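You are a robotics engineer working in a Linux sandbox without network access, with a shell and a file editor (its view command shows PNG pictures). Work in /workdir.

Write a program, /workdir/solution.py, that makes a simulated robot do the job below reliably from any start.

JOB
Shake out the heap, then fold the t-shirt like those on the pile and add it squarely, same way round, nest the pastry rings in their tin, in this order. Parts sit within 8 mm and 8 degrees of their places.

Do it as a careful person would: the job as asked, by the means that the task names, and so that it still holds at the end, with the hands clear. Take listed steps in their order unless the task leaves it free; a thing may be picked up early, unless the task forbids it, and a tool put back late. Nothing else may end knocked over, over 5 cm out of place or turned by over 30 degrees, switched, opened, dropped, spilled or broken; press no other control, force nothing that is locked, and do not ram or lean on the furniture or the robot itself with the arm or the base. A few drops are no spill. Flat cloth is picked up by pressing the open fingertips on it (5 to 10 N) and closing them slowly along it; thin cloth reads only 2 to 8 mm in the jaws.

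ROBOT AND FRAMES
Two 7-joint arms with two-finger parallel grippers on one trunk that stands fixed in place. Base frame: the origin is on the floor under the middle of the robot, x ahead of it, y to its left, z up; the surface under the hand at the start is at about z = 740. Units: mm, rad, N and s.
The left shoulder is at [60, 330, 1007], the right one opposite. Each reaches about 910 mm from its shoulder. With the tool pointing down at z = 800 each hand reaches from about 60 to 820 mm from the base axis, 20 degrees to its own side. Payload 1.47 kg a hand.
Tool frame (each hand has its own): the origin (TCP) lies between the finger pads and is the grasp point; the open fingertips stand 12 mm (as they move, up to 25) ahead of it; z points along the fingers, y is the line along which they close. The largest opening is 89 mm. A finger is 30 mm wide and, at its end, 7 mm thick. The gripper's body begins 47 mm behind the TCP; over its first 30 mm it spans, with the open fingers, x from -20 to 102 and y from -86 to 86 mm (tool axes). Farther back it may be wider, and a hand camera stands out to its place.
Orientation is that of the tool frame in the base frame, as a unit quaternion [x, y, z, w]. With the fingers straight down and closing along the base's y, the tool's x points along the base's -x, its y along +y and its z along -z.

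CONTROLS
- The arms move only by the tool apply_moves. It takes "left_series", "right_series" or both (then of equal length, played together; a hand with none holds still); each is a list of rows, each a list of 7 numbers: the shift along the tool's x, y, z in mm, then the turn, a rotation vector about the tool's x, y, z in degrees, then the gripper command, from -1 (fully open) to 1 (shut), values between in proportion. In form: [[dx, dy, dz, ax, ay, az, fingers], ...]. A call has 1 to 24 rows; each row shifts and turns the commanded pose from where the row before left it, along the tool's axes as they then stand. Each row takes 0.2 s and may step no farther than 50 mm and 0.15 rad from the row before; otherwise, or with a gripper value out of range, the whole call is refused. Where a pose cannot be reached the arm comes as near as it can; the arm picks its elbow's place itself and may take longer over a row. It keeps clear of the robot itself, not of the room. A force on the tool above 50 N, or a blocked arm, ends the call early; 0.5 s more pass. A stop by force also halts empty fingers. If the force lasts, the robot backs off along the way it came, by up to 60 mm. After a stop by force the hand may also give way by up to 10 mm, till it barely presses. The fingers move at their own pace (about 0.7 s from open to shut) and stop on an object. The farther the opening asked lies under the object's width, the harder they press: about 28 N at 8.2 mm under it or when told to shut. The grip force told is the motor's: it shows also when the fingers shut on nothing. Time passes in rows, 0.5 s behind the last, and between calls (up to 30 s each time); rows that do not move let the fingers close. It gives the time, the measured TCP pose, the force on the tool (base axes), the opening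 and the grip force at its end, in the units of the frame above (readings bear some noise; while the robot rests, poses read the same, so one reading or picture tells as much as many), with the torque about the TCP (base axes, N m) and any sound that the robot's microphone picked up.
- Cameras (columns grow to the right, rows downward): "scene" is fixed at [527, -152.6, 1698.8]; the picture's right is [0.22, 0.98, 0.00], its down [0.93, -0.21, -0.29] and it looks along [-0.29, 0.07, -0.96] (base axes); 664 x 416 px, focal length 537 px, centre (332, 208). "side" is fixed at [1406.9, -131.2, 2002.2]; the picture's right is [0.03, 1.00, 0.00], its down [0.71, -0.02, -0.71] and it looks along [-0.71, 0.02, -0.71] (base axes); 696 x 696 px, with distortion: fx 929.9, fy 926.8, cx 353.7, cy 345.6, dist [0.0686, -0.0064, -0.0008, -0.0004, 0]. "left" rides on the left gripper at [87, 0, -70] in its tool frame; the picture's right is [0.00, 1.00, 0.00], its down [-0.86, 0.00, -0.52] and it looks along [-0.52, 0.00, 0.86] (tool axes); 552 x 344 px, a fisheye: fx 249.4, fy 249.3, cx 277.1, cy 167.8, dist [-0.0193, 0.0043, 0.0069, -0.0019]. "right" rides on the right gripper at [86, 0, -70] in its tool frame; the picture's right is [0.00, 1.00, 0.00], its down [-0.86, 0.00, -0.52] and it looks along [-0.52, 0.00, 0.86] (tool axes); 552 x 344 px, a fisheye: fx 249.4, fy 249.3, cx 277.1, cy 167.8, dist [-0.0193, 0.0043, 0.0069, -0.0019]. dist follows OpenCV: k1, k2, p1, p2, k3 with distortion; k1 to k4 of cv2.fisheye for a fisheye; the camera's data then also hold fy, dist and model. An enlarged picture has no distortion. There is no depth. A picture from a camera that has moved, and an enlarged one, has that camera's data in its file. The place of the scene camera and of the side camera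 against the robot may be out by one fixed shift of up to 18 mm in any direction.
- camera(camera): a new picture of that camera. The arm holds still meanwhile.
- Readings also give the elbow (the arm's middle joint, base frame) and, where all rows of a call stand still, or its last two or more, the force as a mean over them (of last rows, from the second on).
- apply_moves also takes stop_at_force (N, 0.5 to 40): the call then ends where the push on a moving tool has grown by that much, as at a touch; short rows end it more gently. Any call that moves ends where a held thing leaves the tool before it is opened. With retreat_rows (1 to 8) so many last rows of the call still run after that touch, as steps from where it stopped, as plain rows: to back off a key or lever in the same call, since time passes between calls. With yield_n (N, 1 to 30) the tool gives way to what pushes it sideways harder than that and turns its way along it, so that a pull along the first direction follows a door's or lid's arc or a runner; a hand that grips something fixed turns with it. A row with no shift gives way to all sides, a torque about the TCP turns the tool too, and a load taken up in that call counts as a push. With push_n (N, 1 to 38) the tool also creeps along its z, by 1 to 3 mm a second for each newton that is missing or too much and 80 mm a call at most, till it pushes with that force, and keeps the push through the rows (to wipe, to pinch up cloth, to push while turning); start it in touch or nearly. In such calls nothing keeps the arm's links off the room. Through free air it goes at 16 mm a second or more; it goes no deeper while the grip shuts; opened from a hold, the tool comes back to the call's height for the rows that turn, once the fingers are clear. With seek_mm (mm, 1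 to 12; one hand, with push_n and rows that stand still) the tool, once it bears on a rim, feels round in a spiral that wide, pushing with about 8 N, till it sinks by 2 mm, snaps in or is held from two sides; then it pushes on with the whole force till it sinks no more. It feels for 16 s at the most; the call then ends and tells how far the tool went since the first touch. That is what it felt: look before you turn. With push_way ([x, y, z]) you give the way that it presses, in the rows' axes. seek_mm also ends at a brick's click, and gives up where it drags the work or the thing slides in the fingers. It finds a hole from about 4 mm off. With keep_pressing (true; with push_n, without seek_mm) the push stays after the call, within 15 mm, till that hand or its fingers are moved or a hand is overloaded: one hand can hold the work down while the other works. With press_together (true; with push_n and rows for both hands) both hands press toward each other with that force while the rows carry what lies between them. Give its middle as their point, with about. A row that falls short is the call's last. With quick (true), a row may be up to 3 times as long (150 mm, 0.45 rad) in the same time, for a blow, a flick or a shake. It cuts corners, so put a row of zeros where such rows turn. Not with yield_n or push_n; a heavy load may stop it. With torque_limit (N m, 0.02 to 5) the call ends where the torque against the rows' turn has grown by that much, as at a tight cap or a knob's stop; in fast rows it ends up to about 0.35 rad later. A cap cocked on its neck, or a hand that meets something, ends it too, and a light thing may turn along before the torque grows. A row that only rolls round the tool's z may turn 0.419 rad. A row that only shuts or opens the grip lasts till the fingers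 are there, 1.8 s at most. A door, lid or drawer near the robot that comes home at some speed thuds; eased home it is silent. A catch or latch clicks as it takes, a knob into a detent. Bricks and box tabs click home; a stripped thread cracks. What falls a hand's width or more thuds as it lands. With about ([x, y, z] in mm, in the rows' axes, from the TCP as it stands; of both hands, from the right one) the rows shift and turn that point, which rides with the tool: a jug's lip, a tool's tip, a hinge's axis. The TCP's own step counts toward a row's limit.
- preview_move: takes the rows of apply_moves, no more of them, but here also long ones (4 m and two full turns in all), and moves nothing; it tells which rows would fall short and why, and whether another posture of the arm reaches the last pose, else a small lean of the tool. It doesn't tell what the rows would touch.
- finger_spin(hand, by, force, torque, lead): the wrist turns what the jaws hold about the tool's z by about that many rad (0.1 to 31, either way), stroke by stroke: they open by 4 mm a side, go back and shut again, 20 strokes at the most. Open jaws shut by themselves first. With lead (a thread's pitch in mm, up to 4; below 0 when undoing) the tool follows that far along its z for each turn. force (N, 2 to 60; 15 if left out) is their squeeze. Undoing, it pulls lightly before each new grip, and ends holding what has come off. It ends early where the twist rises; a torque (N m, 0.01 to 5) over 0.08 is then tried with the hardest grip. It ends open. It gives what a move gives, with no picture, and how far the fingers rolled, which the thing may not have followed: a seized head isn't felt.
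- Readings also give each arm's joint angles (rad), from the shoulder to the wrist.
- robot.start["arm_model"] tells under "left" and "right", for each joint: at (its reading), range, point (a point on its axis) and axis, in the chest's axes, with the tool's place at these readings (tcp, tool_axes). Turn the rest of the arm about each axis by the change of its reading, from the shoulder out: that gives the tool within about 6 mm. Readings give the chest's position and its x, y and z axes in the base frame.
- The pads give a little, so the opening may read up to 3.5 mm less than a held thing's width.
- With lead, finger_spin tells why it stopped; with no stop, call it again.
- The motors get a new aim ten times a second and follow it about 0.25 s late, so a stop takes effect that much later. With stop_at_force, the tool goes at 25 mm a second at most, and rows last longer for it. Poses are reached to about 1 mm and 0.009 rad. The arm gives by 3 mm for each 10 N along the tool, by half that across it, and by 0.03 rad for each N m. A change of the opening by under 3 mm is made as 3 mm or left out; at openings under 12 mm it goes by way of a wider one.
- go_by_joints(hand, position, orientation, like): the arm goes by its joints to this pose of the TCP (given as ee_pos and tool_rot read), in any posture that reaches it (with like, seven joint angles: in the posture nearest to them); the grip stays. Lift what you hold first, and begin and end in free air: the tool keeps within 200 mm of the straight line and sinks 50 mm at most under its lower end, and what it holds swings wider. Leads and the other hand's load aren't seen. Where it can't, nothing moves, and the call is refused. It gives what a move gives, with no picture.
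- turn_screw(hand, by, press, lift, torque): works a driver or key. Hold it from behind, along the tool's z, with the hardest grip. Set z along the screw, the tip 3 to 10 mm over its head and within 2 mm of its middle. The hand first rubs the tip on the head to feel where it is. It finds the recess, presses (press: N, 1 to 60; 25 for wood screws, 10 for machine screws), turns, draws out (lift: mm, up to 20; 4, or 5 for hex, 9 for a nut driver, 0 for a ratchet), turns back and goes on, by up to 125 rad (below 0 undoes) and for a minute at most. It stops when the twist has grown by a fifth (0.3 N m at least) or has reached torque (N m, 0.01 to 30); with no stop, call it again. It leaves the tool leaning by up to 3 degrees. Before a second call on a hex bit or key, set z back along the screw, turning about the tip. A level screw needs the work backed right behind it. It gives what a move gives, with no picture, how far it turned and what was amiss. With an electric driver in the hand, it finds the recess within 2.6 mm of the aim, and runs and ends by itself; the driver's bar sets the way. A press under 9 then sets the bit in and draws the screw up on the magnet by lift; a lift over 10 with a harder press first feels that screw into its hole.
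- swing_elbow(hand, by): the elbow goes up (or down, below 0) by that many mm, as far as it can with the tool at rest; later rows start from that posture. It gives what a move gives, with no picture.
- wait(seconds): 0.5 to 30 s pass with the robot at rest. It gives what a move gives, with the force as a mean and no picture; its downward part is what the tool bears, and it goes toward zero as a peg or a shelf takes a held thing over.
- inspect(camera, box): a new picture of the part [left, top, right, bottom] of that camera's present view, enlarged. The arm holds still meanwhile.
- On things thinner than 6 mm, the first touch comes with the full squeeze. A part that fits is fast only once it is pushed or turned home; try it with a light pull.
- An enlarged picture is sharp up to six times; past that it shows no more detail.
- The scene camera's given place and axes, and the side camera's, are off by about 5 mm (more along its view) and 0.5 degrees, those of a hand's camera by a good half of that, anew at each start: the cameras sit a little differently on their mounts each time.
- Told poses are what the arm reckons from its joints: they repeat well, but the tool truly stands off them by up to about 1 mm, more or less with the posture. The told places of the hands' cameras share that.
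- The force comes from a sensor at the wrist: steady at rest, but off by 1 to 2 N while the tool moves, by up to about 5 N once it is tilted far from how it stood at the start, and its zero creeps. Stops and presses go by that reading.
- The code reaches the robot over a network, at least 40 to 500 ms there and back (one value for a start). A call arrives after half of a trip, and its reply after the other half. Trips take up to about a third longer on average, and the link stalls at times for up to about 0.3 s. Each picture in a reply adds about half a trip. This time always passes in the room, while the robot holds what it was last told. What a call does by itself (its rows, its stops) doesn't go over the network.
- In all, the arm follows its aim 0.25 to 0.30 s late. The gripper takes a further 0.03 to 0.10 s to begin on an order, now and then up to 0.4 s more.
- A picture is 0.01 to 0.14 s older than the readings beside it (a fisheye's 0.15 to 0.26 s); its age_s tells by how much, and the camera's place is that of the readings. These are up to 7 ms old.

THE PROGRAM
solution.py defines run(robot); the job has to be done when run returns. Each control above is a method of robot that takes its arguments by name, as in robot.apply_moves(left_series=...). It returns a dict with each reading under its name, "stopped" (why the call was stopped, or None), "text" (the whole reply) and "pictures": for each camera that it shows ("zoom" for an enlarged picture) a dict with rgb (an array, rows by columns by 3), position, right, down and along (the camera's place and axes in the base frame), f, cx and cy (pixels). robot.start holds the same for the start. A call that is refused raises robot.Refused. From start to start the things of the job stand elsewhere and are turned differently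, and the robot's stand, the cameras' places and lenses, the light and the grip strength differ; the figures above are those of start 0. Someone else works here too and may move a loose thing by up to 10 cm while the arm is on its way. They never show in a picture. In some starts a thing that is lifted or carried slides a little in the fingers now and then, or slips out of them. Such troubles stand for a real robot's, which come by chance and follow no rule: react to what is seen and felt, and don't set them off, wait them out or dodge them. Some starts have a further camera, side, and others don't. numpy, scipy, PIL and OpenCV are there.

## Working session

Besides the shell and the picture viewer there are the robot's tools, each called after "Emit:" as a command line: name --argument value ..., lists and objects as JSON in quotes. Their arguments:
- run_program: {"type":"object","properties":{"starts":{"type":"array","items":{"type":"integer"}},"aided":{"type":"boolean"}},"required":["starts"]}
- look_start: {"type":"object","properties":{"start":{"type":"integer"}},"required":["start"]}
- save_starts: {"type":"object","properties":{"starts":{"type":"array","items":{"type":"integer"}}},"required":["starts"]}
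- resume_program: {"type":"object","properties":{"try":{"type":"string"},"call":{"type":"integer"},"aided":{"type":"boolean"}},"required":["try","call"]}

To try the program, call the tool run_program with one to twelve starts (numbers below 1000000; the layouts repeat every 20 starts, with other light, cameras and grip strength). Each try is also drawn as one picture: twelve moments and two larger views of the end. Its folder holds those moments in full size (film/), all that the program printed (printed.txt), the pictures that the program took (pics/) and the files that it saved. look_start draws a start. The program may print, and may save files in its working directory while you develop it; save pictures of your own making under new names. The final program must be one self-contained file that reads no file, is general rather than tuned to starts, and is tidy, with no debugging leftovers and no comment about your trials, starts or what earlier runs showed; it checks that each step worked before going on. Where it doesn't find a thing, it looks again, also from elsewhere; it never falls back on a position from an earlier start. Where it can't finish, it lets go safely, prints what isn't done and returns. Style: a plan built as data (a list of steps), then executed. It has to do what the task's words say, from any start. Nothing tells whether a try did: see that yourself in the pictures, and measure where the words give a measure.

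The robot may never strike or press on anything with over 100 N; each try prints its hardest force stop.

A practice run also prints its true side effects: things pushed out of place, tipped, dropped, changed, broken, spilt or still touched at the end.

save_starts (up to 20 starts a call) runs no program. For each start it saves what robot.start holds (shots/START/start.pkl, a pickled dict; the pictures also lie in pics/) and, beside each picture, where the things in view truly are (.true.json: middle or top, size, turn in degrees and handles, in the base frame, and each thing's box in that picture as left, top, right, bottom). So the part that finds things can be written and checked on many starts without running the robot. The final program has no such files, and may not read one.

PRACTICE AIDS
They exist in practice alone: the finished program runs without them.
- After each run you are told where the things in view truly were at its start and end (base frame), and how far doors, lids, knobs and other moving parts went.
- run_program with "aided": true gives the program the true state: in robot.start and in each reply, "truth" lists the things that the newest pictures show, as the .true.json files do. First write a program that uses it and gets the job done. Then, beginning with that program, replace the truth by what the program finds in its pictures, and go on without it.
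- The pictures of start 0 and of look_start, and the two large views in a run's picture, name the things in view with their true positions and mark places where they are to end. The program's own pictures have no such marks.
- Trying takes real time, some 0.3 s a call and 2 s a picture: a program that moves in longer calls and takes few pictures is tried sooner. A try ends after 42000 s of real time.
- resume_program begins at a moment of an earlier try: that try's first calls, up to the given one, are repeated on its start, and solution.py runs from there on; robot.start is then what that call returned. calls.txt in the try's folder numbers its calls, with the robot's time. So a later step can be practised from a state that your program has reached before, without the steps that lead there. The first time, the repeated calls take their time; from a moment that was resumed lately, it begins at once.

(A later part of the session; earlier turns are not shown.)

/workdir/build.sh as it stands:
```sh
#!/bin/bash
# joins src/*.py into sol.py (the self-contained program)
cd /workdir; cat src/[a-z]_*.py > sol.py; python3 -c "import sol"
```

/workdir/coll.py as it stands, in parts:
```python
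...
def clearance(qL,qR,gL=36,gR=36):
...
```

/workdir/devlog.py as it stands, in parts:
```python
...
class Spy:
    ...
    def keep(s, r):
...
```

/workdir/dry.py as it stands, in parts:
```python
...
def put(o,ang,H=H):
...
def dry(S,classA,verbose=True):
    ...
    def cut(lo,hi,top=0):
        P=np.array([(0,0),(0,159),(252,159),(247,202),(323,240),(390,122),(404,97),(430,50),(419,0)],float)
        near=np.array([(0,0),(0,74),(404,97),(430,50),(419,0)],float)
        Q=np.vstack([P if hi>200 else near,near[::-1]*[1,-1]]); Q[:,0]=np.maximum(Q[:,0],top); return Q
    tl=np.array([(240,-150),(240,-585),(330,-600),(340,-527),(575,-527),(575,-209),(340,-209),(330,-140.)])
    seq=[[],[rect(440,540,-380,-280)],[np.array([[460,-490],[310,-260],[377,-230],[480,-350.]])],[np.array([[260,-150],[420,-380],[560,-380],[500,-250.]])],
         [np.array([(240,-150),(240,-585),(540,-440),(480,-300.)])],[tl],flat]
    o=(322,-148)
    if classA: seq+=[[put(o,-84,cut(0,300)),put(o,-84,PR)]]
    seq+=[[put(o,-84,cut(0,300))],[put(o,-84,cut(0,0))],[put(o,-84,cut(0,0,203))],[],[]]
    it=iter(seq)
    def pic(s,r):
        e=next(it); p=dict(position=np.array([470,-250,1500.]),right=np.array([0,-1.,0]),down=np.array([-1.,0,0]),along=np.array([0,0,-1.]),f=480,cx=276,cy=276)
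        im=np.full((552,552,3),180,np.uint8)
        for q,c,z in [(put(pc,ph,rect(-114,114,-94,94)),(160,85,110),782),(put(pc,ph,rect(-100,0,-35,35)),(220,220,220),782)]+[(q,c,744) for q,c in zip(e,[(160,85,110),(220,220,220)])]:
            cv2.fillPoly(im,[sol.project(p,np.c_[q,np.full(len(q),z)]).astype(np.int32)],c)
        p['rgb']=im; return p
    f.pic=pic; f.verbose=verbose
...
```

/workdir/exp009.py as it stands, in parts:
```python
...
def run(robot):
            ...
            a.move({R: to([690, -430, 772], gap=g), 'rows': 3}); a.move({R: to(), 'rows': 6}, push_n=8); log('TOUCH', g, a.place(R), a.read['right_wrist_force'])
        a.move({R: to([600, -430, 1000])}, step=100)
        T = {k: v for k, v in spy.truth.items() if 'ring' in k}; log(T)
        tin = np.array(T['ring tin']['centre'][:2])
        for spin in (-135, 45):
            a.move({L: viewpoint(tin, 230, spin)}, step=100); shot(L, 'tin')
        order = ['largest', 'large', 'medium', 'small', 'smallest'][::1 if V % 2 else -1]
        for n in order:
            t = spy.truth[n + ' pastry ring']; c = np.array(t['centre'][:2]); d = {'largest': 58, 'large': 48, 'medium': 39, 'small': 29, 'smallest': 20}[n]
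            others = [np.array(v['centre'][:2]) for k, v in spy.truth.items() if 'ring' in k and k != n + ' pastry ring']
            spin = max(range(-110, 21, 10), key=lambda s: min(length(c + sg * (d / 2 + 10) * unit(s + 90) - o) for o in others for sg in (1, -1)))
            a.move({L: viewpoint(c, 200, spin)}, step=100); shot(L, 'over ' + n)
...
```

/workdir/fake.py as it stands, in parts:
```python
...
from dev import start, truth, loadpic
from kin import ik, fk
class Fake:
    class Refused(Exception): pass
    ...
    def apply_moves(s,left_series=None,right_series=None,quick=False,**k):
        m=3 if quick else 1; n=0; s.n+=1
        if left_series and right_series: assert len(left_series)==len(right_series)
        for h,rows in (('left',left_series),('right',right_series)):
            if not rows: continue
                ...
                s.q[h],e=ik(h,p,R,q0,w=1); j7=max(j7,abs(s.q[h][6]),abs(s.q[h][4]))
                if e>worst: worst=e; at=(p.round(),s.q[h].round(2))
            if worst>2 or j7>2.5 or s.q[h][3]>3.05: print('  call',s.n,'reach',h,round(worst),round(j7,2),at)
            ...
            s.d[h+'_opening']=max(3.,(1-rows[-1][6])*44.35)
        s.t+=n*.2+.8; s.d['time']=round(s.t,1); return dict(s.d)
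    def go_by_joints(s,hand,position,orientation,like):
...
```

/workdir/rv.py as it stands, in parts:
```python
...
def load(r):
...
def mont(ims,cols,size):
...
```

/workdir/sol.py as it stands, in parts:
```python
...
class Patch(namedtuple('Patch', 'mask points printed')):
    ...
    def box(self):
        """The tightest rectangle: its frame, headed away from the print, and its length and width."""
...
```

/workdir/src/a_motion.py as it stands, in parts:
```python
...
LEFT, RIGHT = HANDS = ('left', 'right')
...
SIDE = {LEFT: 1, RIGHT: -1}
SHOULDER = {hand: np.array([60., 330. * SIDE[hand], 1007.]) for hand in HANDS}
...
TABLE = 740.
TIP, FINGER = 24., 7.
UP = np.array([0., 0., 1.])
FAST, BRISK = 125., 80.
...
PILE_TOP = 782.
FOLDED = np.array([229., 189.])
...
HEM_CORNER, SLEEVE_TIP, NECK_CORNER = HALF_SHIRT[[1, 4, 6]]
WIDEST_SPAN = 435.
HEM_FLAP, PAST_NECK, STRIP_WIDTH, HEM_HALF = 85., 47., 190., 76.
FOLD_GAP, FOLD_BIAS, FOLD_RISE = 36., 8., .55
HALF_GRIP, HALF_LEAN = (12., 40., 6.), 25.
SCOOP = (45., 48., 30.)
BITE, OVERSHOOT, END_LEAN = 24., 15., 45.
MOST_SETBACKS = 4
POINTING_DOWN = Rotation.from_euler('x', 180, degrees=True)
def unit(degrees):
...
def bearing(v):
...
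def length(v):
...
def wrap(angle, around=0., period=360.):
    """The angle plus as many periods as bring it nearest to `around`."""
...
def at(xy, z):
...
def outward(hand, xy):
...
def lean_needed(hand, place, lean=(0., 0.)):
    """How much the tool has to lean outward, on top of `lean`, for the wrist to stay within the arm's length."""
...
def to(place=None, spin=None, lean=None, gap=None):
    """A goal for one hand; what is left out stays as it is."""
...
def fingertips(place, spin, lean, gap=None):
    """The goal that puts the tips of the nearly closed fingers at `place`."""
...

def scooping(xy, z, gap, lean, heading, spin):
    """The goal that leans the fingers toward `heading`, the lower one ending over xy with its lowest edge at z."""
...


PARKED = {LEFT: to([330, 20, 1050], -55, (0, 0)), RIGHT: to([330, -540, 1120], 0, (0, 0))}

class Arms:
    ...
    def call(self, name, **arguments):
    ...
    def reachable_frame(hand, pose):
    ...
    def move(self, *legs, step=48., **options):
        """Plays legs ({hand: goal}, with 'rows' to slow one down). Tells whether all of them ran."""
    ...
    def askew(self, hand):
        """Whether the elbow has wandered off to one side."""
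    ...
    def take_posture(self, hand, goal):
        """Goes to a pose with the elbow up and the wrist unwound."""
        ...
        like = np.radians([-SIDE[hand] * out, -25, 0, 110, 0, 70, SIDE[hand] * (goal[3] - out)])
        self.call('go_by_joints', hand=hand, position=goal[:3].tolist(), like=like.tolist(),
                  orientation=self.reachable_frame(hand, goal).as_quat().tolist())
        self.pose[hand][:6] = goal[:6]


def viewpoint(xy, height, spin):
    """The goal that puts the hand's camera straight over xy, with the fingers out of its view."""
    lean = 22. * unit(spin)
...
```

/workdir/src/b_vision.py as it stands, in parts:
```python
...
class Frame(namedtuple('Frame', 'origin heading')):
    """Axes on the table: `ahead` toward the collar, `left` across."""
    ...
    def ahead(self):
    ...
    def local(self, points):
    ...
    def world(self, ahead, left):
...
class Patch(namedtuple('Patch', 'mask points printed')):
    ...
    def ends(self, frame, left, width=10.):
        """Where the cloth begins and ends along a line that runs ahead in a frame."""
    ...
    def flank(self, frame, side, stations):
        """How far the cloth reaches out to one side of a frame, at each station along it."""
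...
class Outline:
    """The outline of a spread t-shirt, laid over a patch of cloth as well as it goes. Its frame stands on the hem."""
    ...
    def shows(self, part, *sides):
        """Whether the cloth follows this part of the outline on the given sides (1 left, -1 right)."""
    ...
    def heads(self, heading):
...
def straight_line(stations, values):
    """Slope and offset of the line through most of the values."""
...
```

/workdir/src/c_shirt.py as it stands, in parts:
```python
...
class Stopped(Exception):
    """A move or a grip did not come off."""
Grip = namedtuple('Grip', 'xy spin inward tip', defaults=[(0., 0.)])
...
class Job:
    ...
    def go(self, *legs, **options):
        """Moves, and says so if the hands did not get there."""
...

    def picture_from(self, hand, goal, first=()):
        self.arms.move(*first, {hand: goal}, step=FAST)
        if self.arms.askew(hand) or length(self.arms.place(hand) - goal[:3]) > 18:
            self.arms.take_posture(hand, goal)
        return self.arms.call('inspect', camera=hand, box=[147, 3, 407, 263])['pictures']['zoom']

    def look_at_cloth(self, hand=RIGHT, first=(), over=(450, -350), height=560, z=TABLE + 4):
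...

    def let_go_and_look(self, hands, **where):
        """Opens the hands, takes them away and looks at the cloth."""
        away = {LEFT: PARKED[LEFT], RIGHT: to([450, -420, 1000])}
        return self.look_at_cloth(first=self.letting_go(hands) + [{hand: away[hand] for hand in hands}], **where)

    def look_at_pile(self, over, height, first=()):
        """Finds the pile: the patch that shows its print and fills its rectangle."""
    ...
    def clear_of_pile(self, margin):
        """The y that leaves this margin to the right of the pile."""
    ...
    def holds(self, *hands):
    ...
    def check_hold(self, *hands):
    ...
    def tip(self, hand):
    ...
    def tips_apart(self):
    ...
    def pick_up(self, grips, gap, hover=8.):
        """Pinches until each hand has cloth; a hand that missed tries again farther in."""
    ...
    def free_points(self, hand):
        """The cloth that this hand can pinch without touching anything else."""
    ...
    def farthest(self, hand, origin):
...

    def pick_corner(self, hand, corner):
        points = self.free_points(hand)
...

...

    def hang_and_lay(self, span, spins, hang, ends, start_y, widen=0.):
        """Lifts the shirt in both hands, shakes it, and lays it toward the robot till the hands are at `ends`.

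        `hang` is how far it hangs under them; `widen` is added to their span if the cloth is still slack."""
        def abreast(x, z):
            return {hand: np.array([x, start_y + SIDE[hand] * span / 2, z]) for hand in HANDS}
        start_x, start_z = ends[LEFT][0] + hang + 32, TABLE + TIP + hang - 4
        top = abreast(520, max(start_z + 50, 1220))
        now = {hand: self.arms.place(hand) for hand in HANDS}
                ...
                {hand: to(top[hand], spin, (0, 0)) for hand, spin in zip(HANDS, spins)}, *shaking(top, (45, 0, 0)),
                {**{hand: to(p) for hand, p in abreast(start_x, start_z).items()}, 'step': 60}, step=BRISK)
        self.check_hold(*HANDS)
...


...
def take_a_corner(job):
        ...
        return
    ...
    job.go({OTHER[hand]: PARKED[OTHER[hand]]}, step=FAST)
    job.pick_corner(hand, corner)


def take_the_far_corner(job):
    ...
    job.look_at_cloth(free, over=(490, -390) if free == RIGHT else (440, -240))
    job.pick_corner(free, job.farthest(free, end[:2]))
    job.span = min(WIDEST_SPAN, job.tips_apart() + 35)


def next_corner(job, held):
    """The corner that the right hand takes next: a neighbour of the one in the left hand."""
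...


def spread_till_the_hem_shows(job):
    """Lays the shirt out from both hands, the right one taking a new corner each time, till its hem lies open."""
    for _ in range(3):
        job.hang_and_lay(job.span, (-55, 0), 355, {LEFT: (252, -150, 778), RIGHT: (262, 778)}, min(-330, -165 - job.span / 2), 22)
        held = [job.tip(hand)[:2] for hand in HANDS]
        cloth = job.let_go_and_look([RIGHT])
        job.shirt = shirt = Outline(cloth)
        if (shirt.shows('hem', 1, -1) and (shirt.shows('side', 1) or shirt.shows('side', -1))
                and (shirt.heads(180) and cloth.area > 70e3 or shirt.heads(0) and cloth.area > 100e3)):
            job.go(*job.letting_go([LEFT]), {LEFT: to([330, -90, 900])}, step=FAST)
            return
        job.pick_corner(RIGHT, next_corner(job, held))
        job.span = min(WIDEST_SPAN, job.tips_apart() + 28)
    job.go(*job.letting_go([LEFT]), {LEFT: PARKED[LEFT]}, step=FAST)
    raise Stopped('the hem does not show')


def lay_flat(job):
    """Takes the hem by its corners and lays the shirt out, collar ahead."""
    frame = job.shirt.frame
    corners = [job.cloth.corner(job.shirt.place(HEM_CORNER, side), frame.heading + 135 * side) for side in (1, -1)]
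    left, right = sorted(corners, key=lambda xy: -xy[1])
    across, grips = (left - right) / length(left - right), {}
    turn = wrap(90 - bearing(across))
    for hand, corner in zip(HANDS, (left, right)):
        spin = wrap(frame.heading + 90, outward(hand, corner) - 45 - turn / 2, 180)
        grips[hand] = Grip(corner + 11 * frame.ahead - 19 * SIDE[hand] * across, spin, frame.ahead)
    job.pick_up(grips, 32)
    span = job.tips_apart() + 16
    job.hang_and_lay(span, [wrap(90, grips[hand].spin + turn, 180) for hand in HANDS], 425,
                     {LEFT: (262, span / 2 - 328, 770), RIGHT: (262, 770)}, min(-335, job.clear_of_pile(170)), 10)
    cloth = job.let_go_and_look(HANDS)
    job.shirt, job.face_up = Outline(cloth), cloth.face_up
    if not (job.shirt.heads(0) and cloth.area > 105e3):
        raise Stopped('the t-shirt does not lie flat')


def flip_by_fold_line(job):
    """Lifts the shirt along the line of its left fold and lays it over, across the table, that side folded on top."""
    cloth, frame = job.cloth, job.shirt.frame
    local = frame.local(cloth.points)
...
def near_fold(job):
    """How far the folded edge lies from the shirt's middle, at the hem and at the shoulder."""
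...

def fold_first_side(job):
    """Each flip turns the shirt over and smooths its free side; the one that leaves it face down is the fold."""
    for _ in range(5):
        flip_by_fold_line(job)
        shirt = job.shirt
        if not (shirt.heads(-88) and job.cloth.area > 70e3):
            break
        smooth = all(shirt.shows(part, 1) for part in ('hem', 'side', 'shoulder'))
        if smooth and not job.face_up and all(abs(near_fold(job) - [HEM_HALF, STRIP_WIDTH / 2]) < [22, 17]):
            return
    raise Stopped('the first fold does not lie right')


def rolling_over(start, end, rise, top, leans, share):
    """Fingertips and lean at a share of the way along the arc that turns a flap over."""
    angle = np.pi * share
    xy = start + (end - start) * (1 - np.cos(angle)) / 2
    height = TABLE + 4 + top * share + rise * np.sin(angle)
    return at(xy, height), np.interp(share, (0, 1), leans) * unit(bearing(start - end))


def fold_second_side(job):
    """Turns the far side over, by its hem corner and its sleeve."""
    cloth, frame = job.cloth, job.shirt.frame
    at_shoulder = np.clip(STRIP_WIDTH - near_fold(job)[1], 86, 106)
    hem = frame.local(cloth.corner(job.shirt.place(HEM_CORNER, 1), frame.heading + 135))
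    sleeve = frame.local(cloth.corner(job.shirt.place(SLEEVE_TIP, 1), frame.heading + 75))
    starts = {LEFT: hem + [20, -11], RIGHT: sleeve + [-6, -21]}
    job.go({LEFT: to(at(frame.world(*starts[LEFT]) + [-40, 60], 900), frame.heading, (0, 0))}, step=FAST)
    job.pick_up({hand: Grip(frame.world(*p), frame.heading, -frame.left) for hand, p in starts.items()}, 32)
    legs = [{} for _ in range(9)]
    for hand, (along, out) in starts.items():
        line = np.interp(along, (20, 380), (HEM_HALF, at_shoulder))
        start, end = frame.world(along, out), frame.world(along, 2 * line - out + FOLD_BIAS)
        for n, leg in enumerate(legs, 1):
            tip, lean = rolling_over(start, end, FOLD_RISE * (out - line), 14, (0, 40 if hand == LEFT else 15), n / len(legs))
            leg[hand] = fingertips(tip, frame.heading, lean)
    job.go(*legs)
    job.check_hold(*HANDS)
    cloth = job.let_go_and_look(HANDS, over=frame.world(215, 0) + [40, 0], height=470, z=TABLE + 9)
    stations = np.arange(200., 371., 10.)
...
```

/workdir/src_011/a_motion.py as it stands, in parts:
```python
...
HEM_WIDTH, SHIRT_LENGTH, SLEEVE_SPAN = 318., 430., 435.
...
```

```bash
cd /workdir; cp -r src src_012; python3 - <<'E'
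import re
a=open('src/a_motion.py').read()
a=a.replace('''HEM_FLAP, PAST_NECK, STRIP_WIDTH, HEM_HALF = 85., 47., 190., 76.
FOLD_GAP, FOLD_BIAS, FOLD_RISE = 36., 8., .55
HALF_GRIP, HALF_LEAN = (12., 40., 6.), 25.
SCOOP = (45., 48., 30.)
BITE, OVERSHOOT, END_LEAN = 24., 15., 45.
''','''HEM_FLAP, PAST_NECK, STRIP_WIDTH, HEM_WIDTH = 78., 47., 190., 170.
FOLD_GAP, FOLD_RISE, FOLD_SLACK = 36., .75, {LEFT: 20., RIGHT: 42.}
EdgeGrip = namedtuple('EdgeGrip', 'inset gap lean')
HEM_GRIP, FOLD_GRIP = EdgeGrip(12., 36., 6.), EdgeGrip(12., 42., 14.)
SPLAY, CLOSEST_SPAN = 12., 142.
DRAG_HEIGHT, DRAG_SAG, FOLD_LOSS = 160., 76., 15.
BITE, OVERSHOOT, END_LEAN = 22., 22., 35.
''')
a=a[:a.index('def scooping')]+'''def abreast(middle, z, heading, span, leans, gap=None):
    """The goals for both hands close together, in a row across `heading`, the fingers leaning toward it."""
    across = unit(heading + 90)
    return {hand: fingertips(at(middle - SIDE[hand] * span / 2 * across, z), heading + 90,
                             lean * unit(heading) - (hand == RIGHT) * SPLAY * across, gap) for hand, lean in zip(HANDS, leans)}


'''+a[a.index('PARKED = '):]
a=a.replace('''        self.call('go_by_joints', hand=hand, position=goal[:3].tolist(), like=like.tolist(),
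                  orientation=self.reachable_frame(hand, goal).as_quat().tolist())
        self.pose[hand][:6] = goal[:6]
''','''        try:
            self.call('go_by_joints', hand=hand, position=goal[:3].tolist(), like=like.tolist(),
                      orientation=self.reachable_frame(hand, goal).as_quat().tolist())
        except self.robot.Refused:
            return
        self.pose[hand][:6] = goal[:6]
''')
open('src/a_motion.py','w').write(a)

c=open('src/c_shirt.py').read()
c=c.replace('''    def picture_from(self, hand, goal, first=()):
        self.arms.move(*first, {hand: goal}, step=FAST)
        if self.arms.askew(hand) or length(self.arms.place(hand) - goal[:3]) > 18:
''','''    def park(self):
        """Brings the hands up and out of each other's way, one after the other."""
        for hand in HANDS:
            place = self.arms.place(hand)
            if place[2] < 880:
                self.arms.move({hand: to(at(place, 900), lean=(0, 0))}, step=BRISK)
        for hand in HANDS:
            if not self.holds(hand) and (not self.arms.move({hand: PARKED[hand]}, step=FAST) or self.arms.askew(hand)):
                self.arms.take_posture(hand, PARKED[hand])

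    def picture_from(self, hand, goal, first=()):
        if not self.arms.move(*first, {hand: goal}, step=FAST):
            self.park()
            self.arms.move({hand: goal}, step=FAST)
        if self.arms.askew(hand) or length(self.arms.place(hand) - goal[:3]) > 18:
''')
c=c.replace('''    def let_go_and_look(self, hands, **where):
        """Opens the hands, takes them away and looks at the cloth."""
        away = {LEFT: PARKED[LEFT], RIGHT: to([450, -420, 1000])}
        return self.look_at_cloth(first=self.letting_go(hands) + [{hand: away[hand] for hand in hands}], **where)
''','''    def let_go_and_look(self, hands, stroke=(0., 0.), **where):
        """Opens the hands, takes them away and looks at the cloth."""
        away = {LEFT: PARKED[LEFT], RIGHT: to([450, -420, 1000])}
        return self.look_at_cloth(first=self.letting_go(hands, stroke=stroke) + [{hand: away[hand] for hand in hands}], **where)
''')
c=c[:c.index('    def pick_corner')]+'''    def pick_corners(self, corners):
        grips = {}
        for hand, corner in corners.items():
            points = self.free_points(hand)
            corner = points[np.argmin(np.linalg.norm(points - corner, axis=1))]
            inward, out = self.cloth.inward(corner), outward(hand, corner)
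            spin = out if lean_needed(hand, at(corner, TABLE + TIP)) else wrap(bearing(inward), out, 180)
            grips[hand] = Grip(corner + 22 * inward, spin, inward)
        self.pick_up(grips, 38, 12)

    def pick_up_end(self, frame, grip):
        """Takes the folded shirt by the two corners at the end away from its collar. Returns their middle and span."""
        end = self.cloth.ends(frame, 0, 40)[0]
        left, right = (self.cloth.flank(frame, side, end + np.arange(20, 51, 10)).mean() for side in (1, -1))
        span, grips = max(left + right - 38, CLOSEST_SPAN), {}
        for hand in HANDS:
            out = (left - right - SIDE[hand] * span) / 2
            edge = self.cloth.ends(frame, out + 8 * SIDE[hand], 12)[0]
            grips[hand] = Grip(frame.world(edge + grip.inset, out), frame.heading + 90, frame.ahead,
                               grip.lean * frame.ahead - (hand == RIGHT) * SPLAY * frame.left)
        self.go({hand: fingertips(at(g.xy + SIDE[hand] * np.array([0., 90.]), 900), g.spin, g.tip, grip.gap)
                 for hand, g in grips.items()}, step=FAST)
        self.pick_up(grips, grip.gap, 14 + grip.lean / 2)
        return (self.tip(LEFT) + self.tip(RIGHT))[:2] / 2, self.tips_apart() + 3

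    def letting_go(self, hands, gap=32, stroke=(0., 0.)):
        """The legs that open these hands, stroke flat what they held, and lift them."""
        pose, stroke = self.arms.pose, at(stroke, 1.5)
        return [{**{hand: to(pose[hand][:3] + UP * 1.5, gap=gap) for hand in hands}, 'rows': 3},
                {**{hand: to(pose[hand][:3] + stroke, lean=pose[hand][4:6] + stroke[:2] / 4.7) for hand in hands}, 'step': 20},
                {**{hand: to(pose[hand][:3] + stroke + 70 * UP) for hand in hands}, 'step': 35}]

'''+c[c.index('    def hang_and_lay'):]
c=c.replace('''        def abreast(x, z):''','''        def row(x, z):''').replace('top = abreast(520','top = row(520').replace('in abreast(start_x','in row(start_x')
c=c.replace("job.pick_corner(hand, corner)","job.pick_corners({hand: corner})").replace("job.pick_corner(free, job.farthest(free, end[:2]))","job.pick_corners({free: job.farthest(free, end[:2])})")
c=c[:c.index('def next_corner')]+'''def spread_till_the_hem_shows(job):
    """Lays the shirt out from both hands, one of them taking the corner that hung lowest, till its hem lies open."""
    kept = 0
    for _ in range(6):
        job.hang_and_lay(job.span, (-55, 0), 355, {LEFT: (252, -150, 778), RIGHT: (262, 778)}, min(-330, -165 - job.span / 2), 22)
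        left, right = (job.tip(hand)[:2] for hand in HANDS)
        cloth = job.let_go_and_look([RIGHT])
        job.shirt = shirt = Outline(cloth)
        if shirt.shows('hem', 1, -1) and (shirt.shows('side', 1) or shirt.shows('side', -1)):
            if shirt.heads(-90) and cloth.area > 95e3 and length(shirt.place(HEM_CORNER, -1) - left) < 60:
                return
            if shirt.heads(180) and cloth.area > 70e3 or shirt.heads(0) and cloth.area > 100e3:
                job.go(*job.letting_go([LEFT]), {LEFT: to([330, -90, 900])}, step=FAST)
                return
        points = job.free_points(RIGHT)
        lowest, kept = points[np.argmax(points @ unit(bearing(left - right) - 90))], kept + 1
        nearer_left = length(lowest - left) < length(lowest - right) - 30
        if (nearer_left or cloth.area < 55e3 or kept > 1) and length(lowest - SHOULDER[LEFT][:2]) < 830:
            job.go(*job.letting_go([LEFT]), {LEFT: to([330, -90, 900])}, step=FAST)
            job.pick_corners({LEFT: lowest, RIGHT: cloth.corner(right, -90)})
            kept = 0
        else:
            job.pick_corners({RIGHT: lowest})
            if kept > 2:
                break
        job.span = min(WIDEST_SPAN, job.tips_apart() + 28)
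    job.go(*job.letting_go([LEFT]), {LEFT: PARKED[LEFT]}, step=FAST)
    raise Stopped('the hem does not show')


def lay_flat(job):
    """Takes the hem by its corners and lays the shirt out, collar ahead."""
    frame = job.shirt.frame
    corners = [job.cloth.corner(job.shirt.place(HEM_CORNER, side), frame.heading + 135 * side) for side in (1, -1)]
    left, right = sorted(corners, key=lambda xy: xy @ unit(-45))
    across, grips = (left - right) / length(left - right), {}
    turn = wrap(90 - bearing(across))
    for hand, corner in zip(HANDS, (left, right)):
        if not job.holds(hand):
            spin = wrap(frame.heading + 90, outward(hand, corner) - 45 - turn / 2, 180)
            grips[hand] = Grip(corner + 11 * frame.ahead - 19 * SIDE[hand] * across, spin, frame.ahead)
    job.pick_up(grips, 32)
    span = job.tips_apart() + 16
    job.hang_and_lay(span, [wrap(90, job.arms.pose[hand][3] + turn, 180) for hand in HANDS], 425,
                     {LEFT: (262, span / 2 - 328, 770), RIGHT: (262, 770)}, min(-335, job.clear_of_pile(170)), 10)
    cloth = job.let_go_and_look(HANDS, stroke=(-28., 0.))
    job.shirt, job.face_up = Outline(cloth), cloth.face_up
    if not (job.shirt.heads(0) and cloth.area > 105e3):
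        raise Stopped('the t-shirt does not lie flat')


'''+c[c.index('def flip_by_fold_line'):]
c=c[:c.index('def fold_first_side')]+'''def fold_first_side(job):
    """Each flip turns the shirt over and smooths its free side; the one that leaves it face down is the fold."""
    for _ in range(5):
        flip_by_fold_line(job)
        shirt = job.shirt
        if not (shirt.heads(-88) and job.cloth.area > 70e3):
            break
        at_hem, at_shoulder = near_fold(job)
        at_hem += np.median(job.cloth.flank(shirt.frame, 1, np.arange(20, 91, 10)))
        smooth = all(shirt.shows(part, 1) for part in ('hem', 'side', 'shoulder'))
        if smooth and not job.face_up and 212 < at_hem < 268 and abs(at_shoulder - STRIP_WIDTH / 2) < 17:
            return
    raise Stopped('the first fold does not lie right')


def fold_second_side(job):
    """Turns the far side over, by its hem corner and its sleeve."""
    cloth, frame = job.cloth, job.shirt.frame
    near = near_fold(job)
    hem = frame.local(cloth.corner(job.shirt.place(HEM_CORNER, 1), frame.heading + 135))
    sleeve = frame.local(cloth.corner(job.shirt.place(SLEEVE_TIP, 1), frame.heading + 75))
    lines = min(HEM_WIDTH - near[0], hem[1] - 64), np.clip(STRIP_WIDTH - near[1], 86, 106)
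    starts = {LEFT: hem + [20, -11], RIGHT: sleeve + [-6, -21]}
    job.go({LEFT: to(at(frame.world(*starts[LEFT]) + [-40, 60], 900), frame.heading, (0, 0))}, step=FAST)
    job.pick_up({hand: Grip(frame.world(*p), frame.heading, -frame.left) for hand, p in starts.items()}, 32)
    legs = [{} for _ in range(9)]
    for hand, (along, out) in starts.items():
        flap = out - np.interp(along, (20, 380), lines)
        for n, leg in enumerate(legs, 1):
            share = n / len(legs)
            xy = frame.world(along, out - (flap - FOLD_SLACK[hand] / 2) * (1 - np.cos(np.pi * share)))
            height = TABLE + 4 + 14 * share + FOLD_RISE * (flap - FOLD_SLACK[hand] / 2) * np.sin(np.pi * share)
            leg[hand] = fingertips(at(xy, height), frame.heading, share * (30 if hand == LEFT else 8) * frame.left)
    job.go(*legs)
    job.check_hold(*HANDS)
    cloth = job.let_go_and_look(HANDS, -24 * frame.left, over=frame.world(215, 0) + [40, 0], height=470, z=TABLE + 9)
    stations = cloth.ends(frame, 0, 40)[0] + np.arange(20., 371., 10.)
    left, right = (cloth.flank(frame, side, stations) for side in (1, -1))
    slope, offset = straight_line(stations, (left - right) / 2)
    job.folded = Frame(frame.world(0, offset), frame.heading + np.degrees(np.arctan(slope)))
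    if not (135 < np.median(left + right) < 210 and np.sort(left + right)[-3] < 222):
        raise Stopped('the second fold does not lie right')


def fold_in_half(job):
    """Draws the shirt to the left by its hem, within reach of both hands, and turns the hem over onto the chest."""
    cloth, frame = job.cloth, job.folded
    fold, collar = cloth.ends(frame, 0, 40)[0] + 8, cloth.ends(frame, 0, 75)[1]
    middle, span = job.pick_up_end(frame, HEM_GRIP)
    free = collar - frame.local(middle)[0] - HEM_GRIP.gap / 2
    flap = free - FOLDED[0] - FOLD_LOSS

    def hands(ahead, height, leans):
        return abreast(frame.world(fold + ahead, 0), TABLE + height, frame.heading, span, leans)
    arc = [hands(flap * np.sin(angle), 22 + (flap - 28) * np.cos(angle), (30, -16 * angle)) for angle in np.radians(np.arange(0, 91, 15))]
    job.go(hands(-5, 60, (15, 6)), hands(FOLDED[0] - free + DRAG_SAG, DRAG_HEIGHT, (30, 6)), *arc, step=36)
    job.check_hold(*HANDS)
    cloth = job.let_go_and_look(HANDS, 24 * frame.ahead, over=frame.world(fold + 115, 0) + [30, 0], height=430, z=TABLE + 12)
    if abs(cloth.box()[1] - FOLDED).max() > 45:
        raise Stopped('the hem does not lie on the chest')


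def add_to_pile(job):
    """Lifts the folded shirt by the corners of its fold, turns it, and lays it on the pile from the collar on."""
    cloth, frame = job.cloth, job.folded
    job.look_at_pile(job.pile.origin, 420)
    pile, size = job.pile, cloth.ends(frame, 0, 75)[1] - cloth.ends(frame, 0, 40)[0]
    job.go({LEFT: PARKED[LEFT]}, step=FAST)
    middle, span = job.pick_up_end(frame, FOLD_GRIP)
    hang, end = size - BITE, BITE - size / 2
    far, high, back = pile.world(end + hang + OVERSHOOT, 0), PILE_TOP + hang + 30, wrap(pile.heading + 180, frame.heading - 90)
    lifted = middle + 30 * frame.ahead
    carry = [abreast(lifted + share ** 1.3 * (far - lifted), high, np.interp(share, (0, .75), (frame.heading, back)), span,
                     (np.interp(share, (0, .6, 1), (30, 0, -22)), np.interp(share, (0, 1), (0, -22)))) for share in np.linspace(0, 1, 9)]
    job.go(abreast(lifted, TABLE + 90, frame.heading, span, (25, 10)), *carry, step=40)
    job.check_hold(*HANDS)
    job.go(abreast(far, PILE_TOP + hang - 8, back, span, (-22, -22)),
           abreast(pile.world(end, 0), PILE_TOP + 9, back, span, (-END_LEAN, -END_LEAN)), step=28)
    job.check_hold(*HANDS)
    job.picture_from(LEFT, viewpoint(pile.origin, 420, outward(LEFT, pile.origin)),
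                     job.letting_go(HANDS, 36, -36 * pile.ahead) + [{RIGHT: PARKED[RIGHT]}])
'''
open('src/c_shirt.py','w').write(c)
f=open('fake.py').read()
f=f.replace("from kin import ik, fk","from kin import ik, fk\nfrom coll import clearance")
f=f.replace("n=0; s.n+=1\n","n=0; s.n+=1; Q={h:[(s.q[h].copy(),s.d[h+'_opening'])] for h in s.q}\n")
f=f.replace("                if e>worst","                Q[h].append((s.q[h].copy(),(1-r[6])*44.35))\n                if e>worst")
f=f.replace("        s.t+=n*.2+.8;","""        C=[(clearance(*[Q[h][min(i,len(Q[h])-1)][0] for h in Q],*[Q[h][min(i,len(Q[h])-1)][1] for h in Q])[0],i) for i in range(1,n+1)]
        if min(C)[0][0]<45: print('  call',s.n,'clear',[c[0][0] for c in C],min(C))
        J6=[round(min(q[5] for q,g in Q[h]),2) for h in Q]
        if min(J6)<.2: print('  call',s.n,'J6',J6)
        s.t+=n*.2+.8;""")
open('fake.py','w').write(f)
d=open('dry.py').read()
d=d.replace("(0,74),(404,97)","(0,83),(404,97)").replace("[put(o,-84,cut(0,0,203))]","[put(np.array(o)-195*sol.unit(-84),-84,cut(0,0,203))]")
open('dry.py','w').write(d)
E
./build.sh && timeout 550 python3 dry.py 5 0 v
```

```text
   1 go_by_joints 0 [382, 84, 1114] [396, -350, 1203] [89, 89]  0
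   2 go_by_joints 0 [515, 30, 1163] [396, -350, 1203] [89, 89]  0
   3 apply_moves 1 [515, 30, 1163] [396, -350, 1203] [89, 89]  1
   4 inspect 0 [515, 30, 1163] [396, -350, 1203] [89, 89]  2
   5 apply_moves 3 [330, 20, 1050] [396, -350, 1203] [89, 89]  3
   6 inspect 0 [330, 20, 1050] [396, -350, 1203] [89, 89]  3
   7 apply_moves 9 [330, 20, 1050] [489, -324, 833] [89, 3]  6
   8 apply_moves 22 [330, 20, 1050] [440, -470, 775] [89, 3]  11
   9 apply_moves 11 [330, 20, 1050] [396, -350, 1203] [50, 89]  14
   10 inspect 0 [330, 20, 1050] [396, -350, 1203] [50, 89]  15
   11 apply_moves 2 [330, 20, 1050] [330, -540, 1120] [50, 89]  16
   12 apply_moves 5 [370, -252, 776] [330, -540, 1120] [38, 89]  18
   13 apply_moves 15 [370, -252, 776] [330, -540, 1120] [3, 89] push 22
   14 apply_moves 24 [356, -224, 1050] [330, -540, 1120] [3, 89]  27
   15 apply_moves 4 [250, -150, 930] [330, -540, 1120] [3, 89]  29
   16 apply_moves 2 [250, -150, 930] [436, -390, 1203] [3, 89]  30
   17 inspect 0 [250, -150, 930] [436, -390, 1203] [3, 89]  30
   18 apply_moves 6 [250, -150, 930] [541, -365, 776] [3, 38]  32
   19 apply_moves 15 [250, -150, 930] [541, -365, 776] [3, 3] push 36
   20 apply_moves 16 [639, -165, 1115] [639, -593, 1115] [3, 3]  40
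   21 apply_moves 11 [252, -150, 778] [262, -582, 778] [3, 3]  43
   22 apply_moves 11 [252, -150, 778] [396, -350, 1203] [3, 89]  46
   23 inspect 0 [252, -150, 778] [396, -350, 1203] [3, 89]  47
   24 apply_moves 6 [252, -150, 778] [519, -429, 776] [3, 38]  49
   25 apply_moves 15 [252, -150, 778] [519, -429, 776] [3, 3] push 52
   26 apply_moves 16 [639, -165, 1115] [639, -579, 1115] [3, 3]  56
   27 apply_moves 11 [252, -150, 778] [262, -582, 778] [3, 3]  60
   28 apply_moves 11 [252, -150, 778] [396, -350, 1203] [3, 89]  62
   29 inspect 0 [252, -150, 778] [396, -350, 1203] [3, 89]  63
   30 apply_moves 7 [330, -90, 900] [396, -350, 1203] [32, 89]  65
   31 apply_moves 7 [565, -223, 775] [563, -507, 772] [32, 32]  67
   32 apply_moves 13 [565, -225, 775] [563, -508, 772] [3, 3] push 71
   33 apply_moves 17 [719, -211, 1185] [719, -505, 1185] [3, 3]  75
   34 apply_moves 14 [262, -181, 770] [262, -482, 770] [3, 3]  79
   35 apply_moves 15 [330, 20, 1050] [396, -350, 1203] [32, 89]  82
   36 inspect 0 [330, 20, 1050] [396, -350, 1203] [32, 89]  83
   37 apply_moves 4 [267, -136, 850] [624, -217, 900] [32, 89]  84
  call 38 clear [20, 26, 34] ((20, 'wrist', 'upper'), 1)
   38 apply_moves 3 [267, -246, 772] [624, -217, 772] [36, 36]  86
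  call 39 clear [34, 34, 34, 34, 34, 34, 34, 34, 34, 34, 34, 34, 34] ((34, 'wrist', 'upper'), 1)
   39 apply_moves 13 [268, -246, 772] [625, -217, 772] [3, 3] push 89
  call 40 clear [13, -23, -18, 12, 53, 99, 115, 143, 161, 182, 187, 197, 211, 220, 202, 220, 202, 211, 219, 227, 235] ((-23, 'wrist', 'fore'), 2)
   40 apply_moves 21 [619, -196, 1095] [619, -563, 1095] [3, 3]  94
   41 apply_moves 11 [252, -176, 772] [266, -539, 772] [3, 3]  97
   42 apply_moves 14 [330, 20, 1050] [366, -360, 1163] [32, 89]  101
   43 inspect 0 [330, 20, 1050] [366, -360, 1163] [32, 89]  101
   44 apply_moves 2 [429, -91, 900] [366, -360, 1163] [32, 89]  103
   45 apply_moves 6 [469, -151, 772] [572, -440, 772] [32, 32]  105
   46 apply_moves 13 [469, -152, 772] [573, -442, 772] [3, 3] push 108
   47 apply_moves 9 [360, -163, 779] [362, -463, 782] [3, 3]  111
   48 apply_moves 14 [330, 20, 1050] [332, -361, 1113] [32, 89]  114
   49 inspect 0 [330, 20, 1050] [332, -361, 1113] [32, 89]  115
   50 apply_moves 3 [254, -74, 924] [400, -238, 923] [36, 36]  116
  call 51 clear [39, -3, 1, 4] ((-3, 'wrist', 'fore'), 2)
   51 apply_moves 4 [254, -164, 781] [400, -148, 780] [36, 36]  118
  call 52 clear [4, 4, 4, 4, 4, 4, 4, 4, 4, 4, 4, 4, 4, 4, 4] ((4, 'wrist', 'fore'), 1)
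   52 apply_moves 15 [256, -163, 781] [402, -148, 780] [3, 3] push 122
  call 53 clear [18, 35, 38, 39, 39, 40, 40, 40, 41, 41, 42, 43, 44, 45, 46, 48, 49, 52, 56] ((18, 'wrist', 'fore'), 1)
  call 53 J6 [np.float64(0.14), np.float64(0.82)]
   53 apply_moves 19 [268, -305, 783] [419, -311, 783] [3, 3]  126
  call 54 J6 [np.float64(0.1), np.float64(0.9)]
   54 apply_moves 13 [330, 20, 1050] [313, -270, 1073] [32, 89]  130
   55 inspect 0 [330, 20, 1050] [313, -270, 1073] [32, 89]  130
   56 apply_moves 2 [570, -37, 1063] [313, -270, 1073] [89, 89]  131
   57 inspect 0 [570, -37, 1063] [313, -270, 1073] [89, 89]  132
   58 apply_moves 2 [330, 20, 1050] [313, -270, 1073] [89, 89]  133
   59 apply_moves 3 [256, -79, 923] [402, -244, 923] [42, 42]  134
  call 60 clear [36, 11, 14, 18] ((11, 'wrist', 'fore'), 2)
   60 apply_moves 4 [256, -169, 784] [402, -154, 784] [42, 42]  136
  call 61 clear [18, 18, 18, 18, 18, 18, 18, 18, 18, 17, 18, 17, 18, 17, 18, 17, 18, 17] ((17, 'wrist', 'fore'), 10)
   61 apply_moves 18 [257, -169, 784] [403, -154, 784] [3, 3] push 140
  call 62 clear [35, 38, 39, 39, 40, 40, 41, 40, 40, 39, 40, 39, 39, 38, 39, 38, 39, 37, 37, 38, 38, 38, 38, 38] ((35, 'wrist', 'fore'), 1)
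   62 apply_moves 24 [721, 28, 1038] [752, -118, 1037] [3, 3]  146
  call 63 clear [38, 38, 37, 37, 37, 37, 37, 37, 37, 37, 28, 20, 31] ((20, 'wrist', 'wrist'), 12)
  call 63 J6 [np.float64(0.57), np.float64(0.06)]
   63 apply_moves 13 [496, -20, 811] [528, -166, 810] [3, 3]  149
  call 64 clear [31, 31, 30, 21, 25, 37, 37, 111, 209, 273, 273, 345, 383, 417] ((21, 'wrist', 'wrist'), 4)
  call 64 J6 [np.float64(0.55), np.float64(0.07)]
   64 apply_moves 14 [570, -37, 1063] [330, -540, 1120] [89, 36]  153
   65 inspect 0 [570, -37, 1063] [330, -540, 1120] [89, 36]  153
5 [] 153.39999999999998 65 Frame(origin=array([ 323.70954561, -147.07626345]), heading=np.float64(-83.9541560503469))
```

```bash
cd /workdir; python3 - <<'E'
import pickle,cv2,numpy as np,rv
ims=[]
for s,idx in ((1,[0,1,3,4,5,6,9,10,21,22]),(2,[0,1,3,4,5,6,13,14,21,22])):
    K=pickle.load(open(f'runs/009_start{s}/keep.pkl','rb'))
    for i in idx:
        k=K[i]; im=k[1]['rgb'].copy(); cv2.putText(im,f'{s}:{i} {k[0]}',(4,24),0,.8,(255,255,0),2); ims.append(im)
cv2.imwrite('/tmp/a.png',rv.mont(ims,5,380)[...,::-1])
E
grep -hE "GRIP|SET|NOW" runs/009_start[12]/log.txt | sed 's/ pastry ring//g' | cut -c1-230
```

```text
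GRIP largest 57.2 17.9
SET largest False [-0.7, 0.6, 1.7] [0.2, 0.0, 0.7]
NOW {'ring tin': [489.0, 75.0, 751.0], 'largest': [488.0, 75.0, 760.0], 'large': [325.0, -51.0, 756.0], 'medium': [263.0, 26.0, 756.0], 'small': [404.0, 158.0, 756.0], 'smallest': [326.0, 161.0, 756.0]}
GRIP large 47.9 18.1
SET large False [-0.3, -0.9, 3.9] [-0.2, 0.3, 0.4]
NOW {'ring tin': [490.0, 74.0, 751.0], 'largest': [491.0, 71.0, 760.0], 'large': [493.0, 69.0, 760.0], 'medium': [263.0, 26.0, 756.0], 'small': [404.0, 158.0, 756.0], 'smallest': [326.0, 161.0, 756.0]}
GRIP medium 38.2 17.8
SET medium False [-0.4, 0.0, 24.9] [-0.2, -0.1, 0.7]
NOW {'ring tin': [490.0, 74.0, 751.0], 'largest': [491.0, 71.0, 760.0], 'large': [493.0, 69.0, 760.0], 'medium': [494.0, 67.0, 782.0], 'small': [404.0, 158.0, 756.0], 'smallest': [326.0, 161.0, 756.0]}
GRIP small 28.8 18.3
SET small False [-0.3, -0.1, 24.4] [-0.1, 0.3, 0.3]
NOW {'ring tin': [498.0, 57.0, 751.0], 'largest': [501.0, 54.0, 760.0], 'large': [503.0, 53.0, 760.0], 'medium': [504.0, 53.0, 760.0], 'small': [444.0, 130.0, 755.0], 'smallest': [326.0, 161.0, 756.0]}
GRIP smallest 18.7 19.4
SET smallest False [0.0, 0.8, 3.5] [-0.1, 0.3, 0.8]
NOW {'ring tin': [498.0, 57.0, 751.0], 'largest': [501.0, 54.0, 760.0], 'large': [503.0, 53.0, 760.0], 'medium': [504.0, 53.0, 760.0], 'small': [444.0, 130.0, 755.0], 'smallest': [498.0, 58.0, 760.0]}
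GRIP smallest 19.2 18.3
SET smallest False [-0.4, -0.2, 3.0] [0.0, 0.2, 0.3]
NOW {'ring tin': [403.0, -33.0, 751.0], 'largest': [412.0, 79.0, 756.0], 'large': [302.0, -19.0, 756.0], 'medium': [333.0, 60.0, 756.0], 'small': [428.0, 148.0, 756.0], 'smallest': [402.0, -33.0, 760.0]}
GRIP small 28.9 18.0
SET small False [0.1, 0.1, 1.2] [0.3, 0.0, 0.3]
NOW {'ring tin': [403.0, -33.0, 751.0], 'largest': [412.0, 79.0, 756.0], 'large': [302.0, -19.0, 756.0], 'medium': [333.0, 60.0, 756.0], 'small': [403.0, -34.0, 760.0], 'smallest': [402.0, -33.0, 760.0]}
GRIP medium 37.5 18.8
SET medium False [0.2, 0.6, 1.0] [0.5, -0.7, 1.6]
NOW {'ring tin': [403.0, -33.0, 751.0], 'largest': [412.0, 79.0, 756.0], 'large': [302.0, -19.0, 756.0], 'medium': [403.0, -33.0, 760.0], 'small': [403.0, -34.0, 760.0], 'smallest': [402.0, -33.0, 760.0]}
GRIP large 48.1 18.3
SET large False [-0.2, -0.1, 2.5] [-0.1, -0.3, 0.3]
NOW {'ring tin': [403.0, -33.0, 751.0], 'largest': [412.0, 79.0, 756.0], 'large': [402.0, -33.0, 760.0], 'medium': [403.0, -33.0, 760.0], 'small': [403.0, -34.0, 760.0], 'smallest': [402.0, -33.0, 760.0]}
GRIP largest 57.5 18.5
SET largest False [0.2, 1.1, 2.3] [0.2, 0.2, 0.6]
NOW {'ring tin': [403.0, -33.0, 751.0], 'largest': [403.0, -33.0, 760.0], 'large': [402.0, -33.0, 760.0], 'medium': [403.0, -33.0, 760.0], 'small': [403.0, -34.0, 760.0], 'smallest': [402.0, -33.0, 760.0]}
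```

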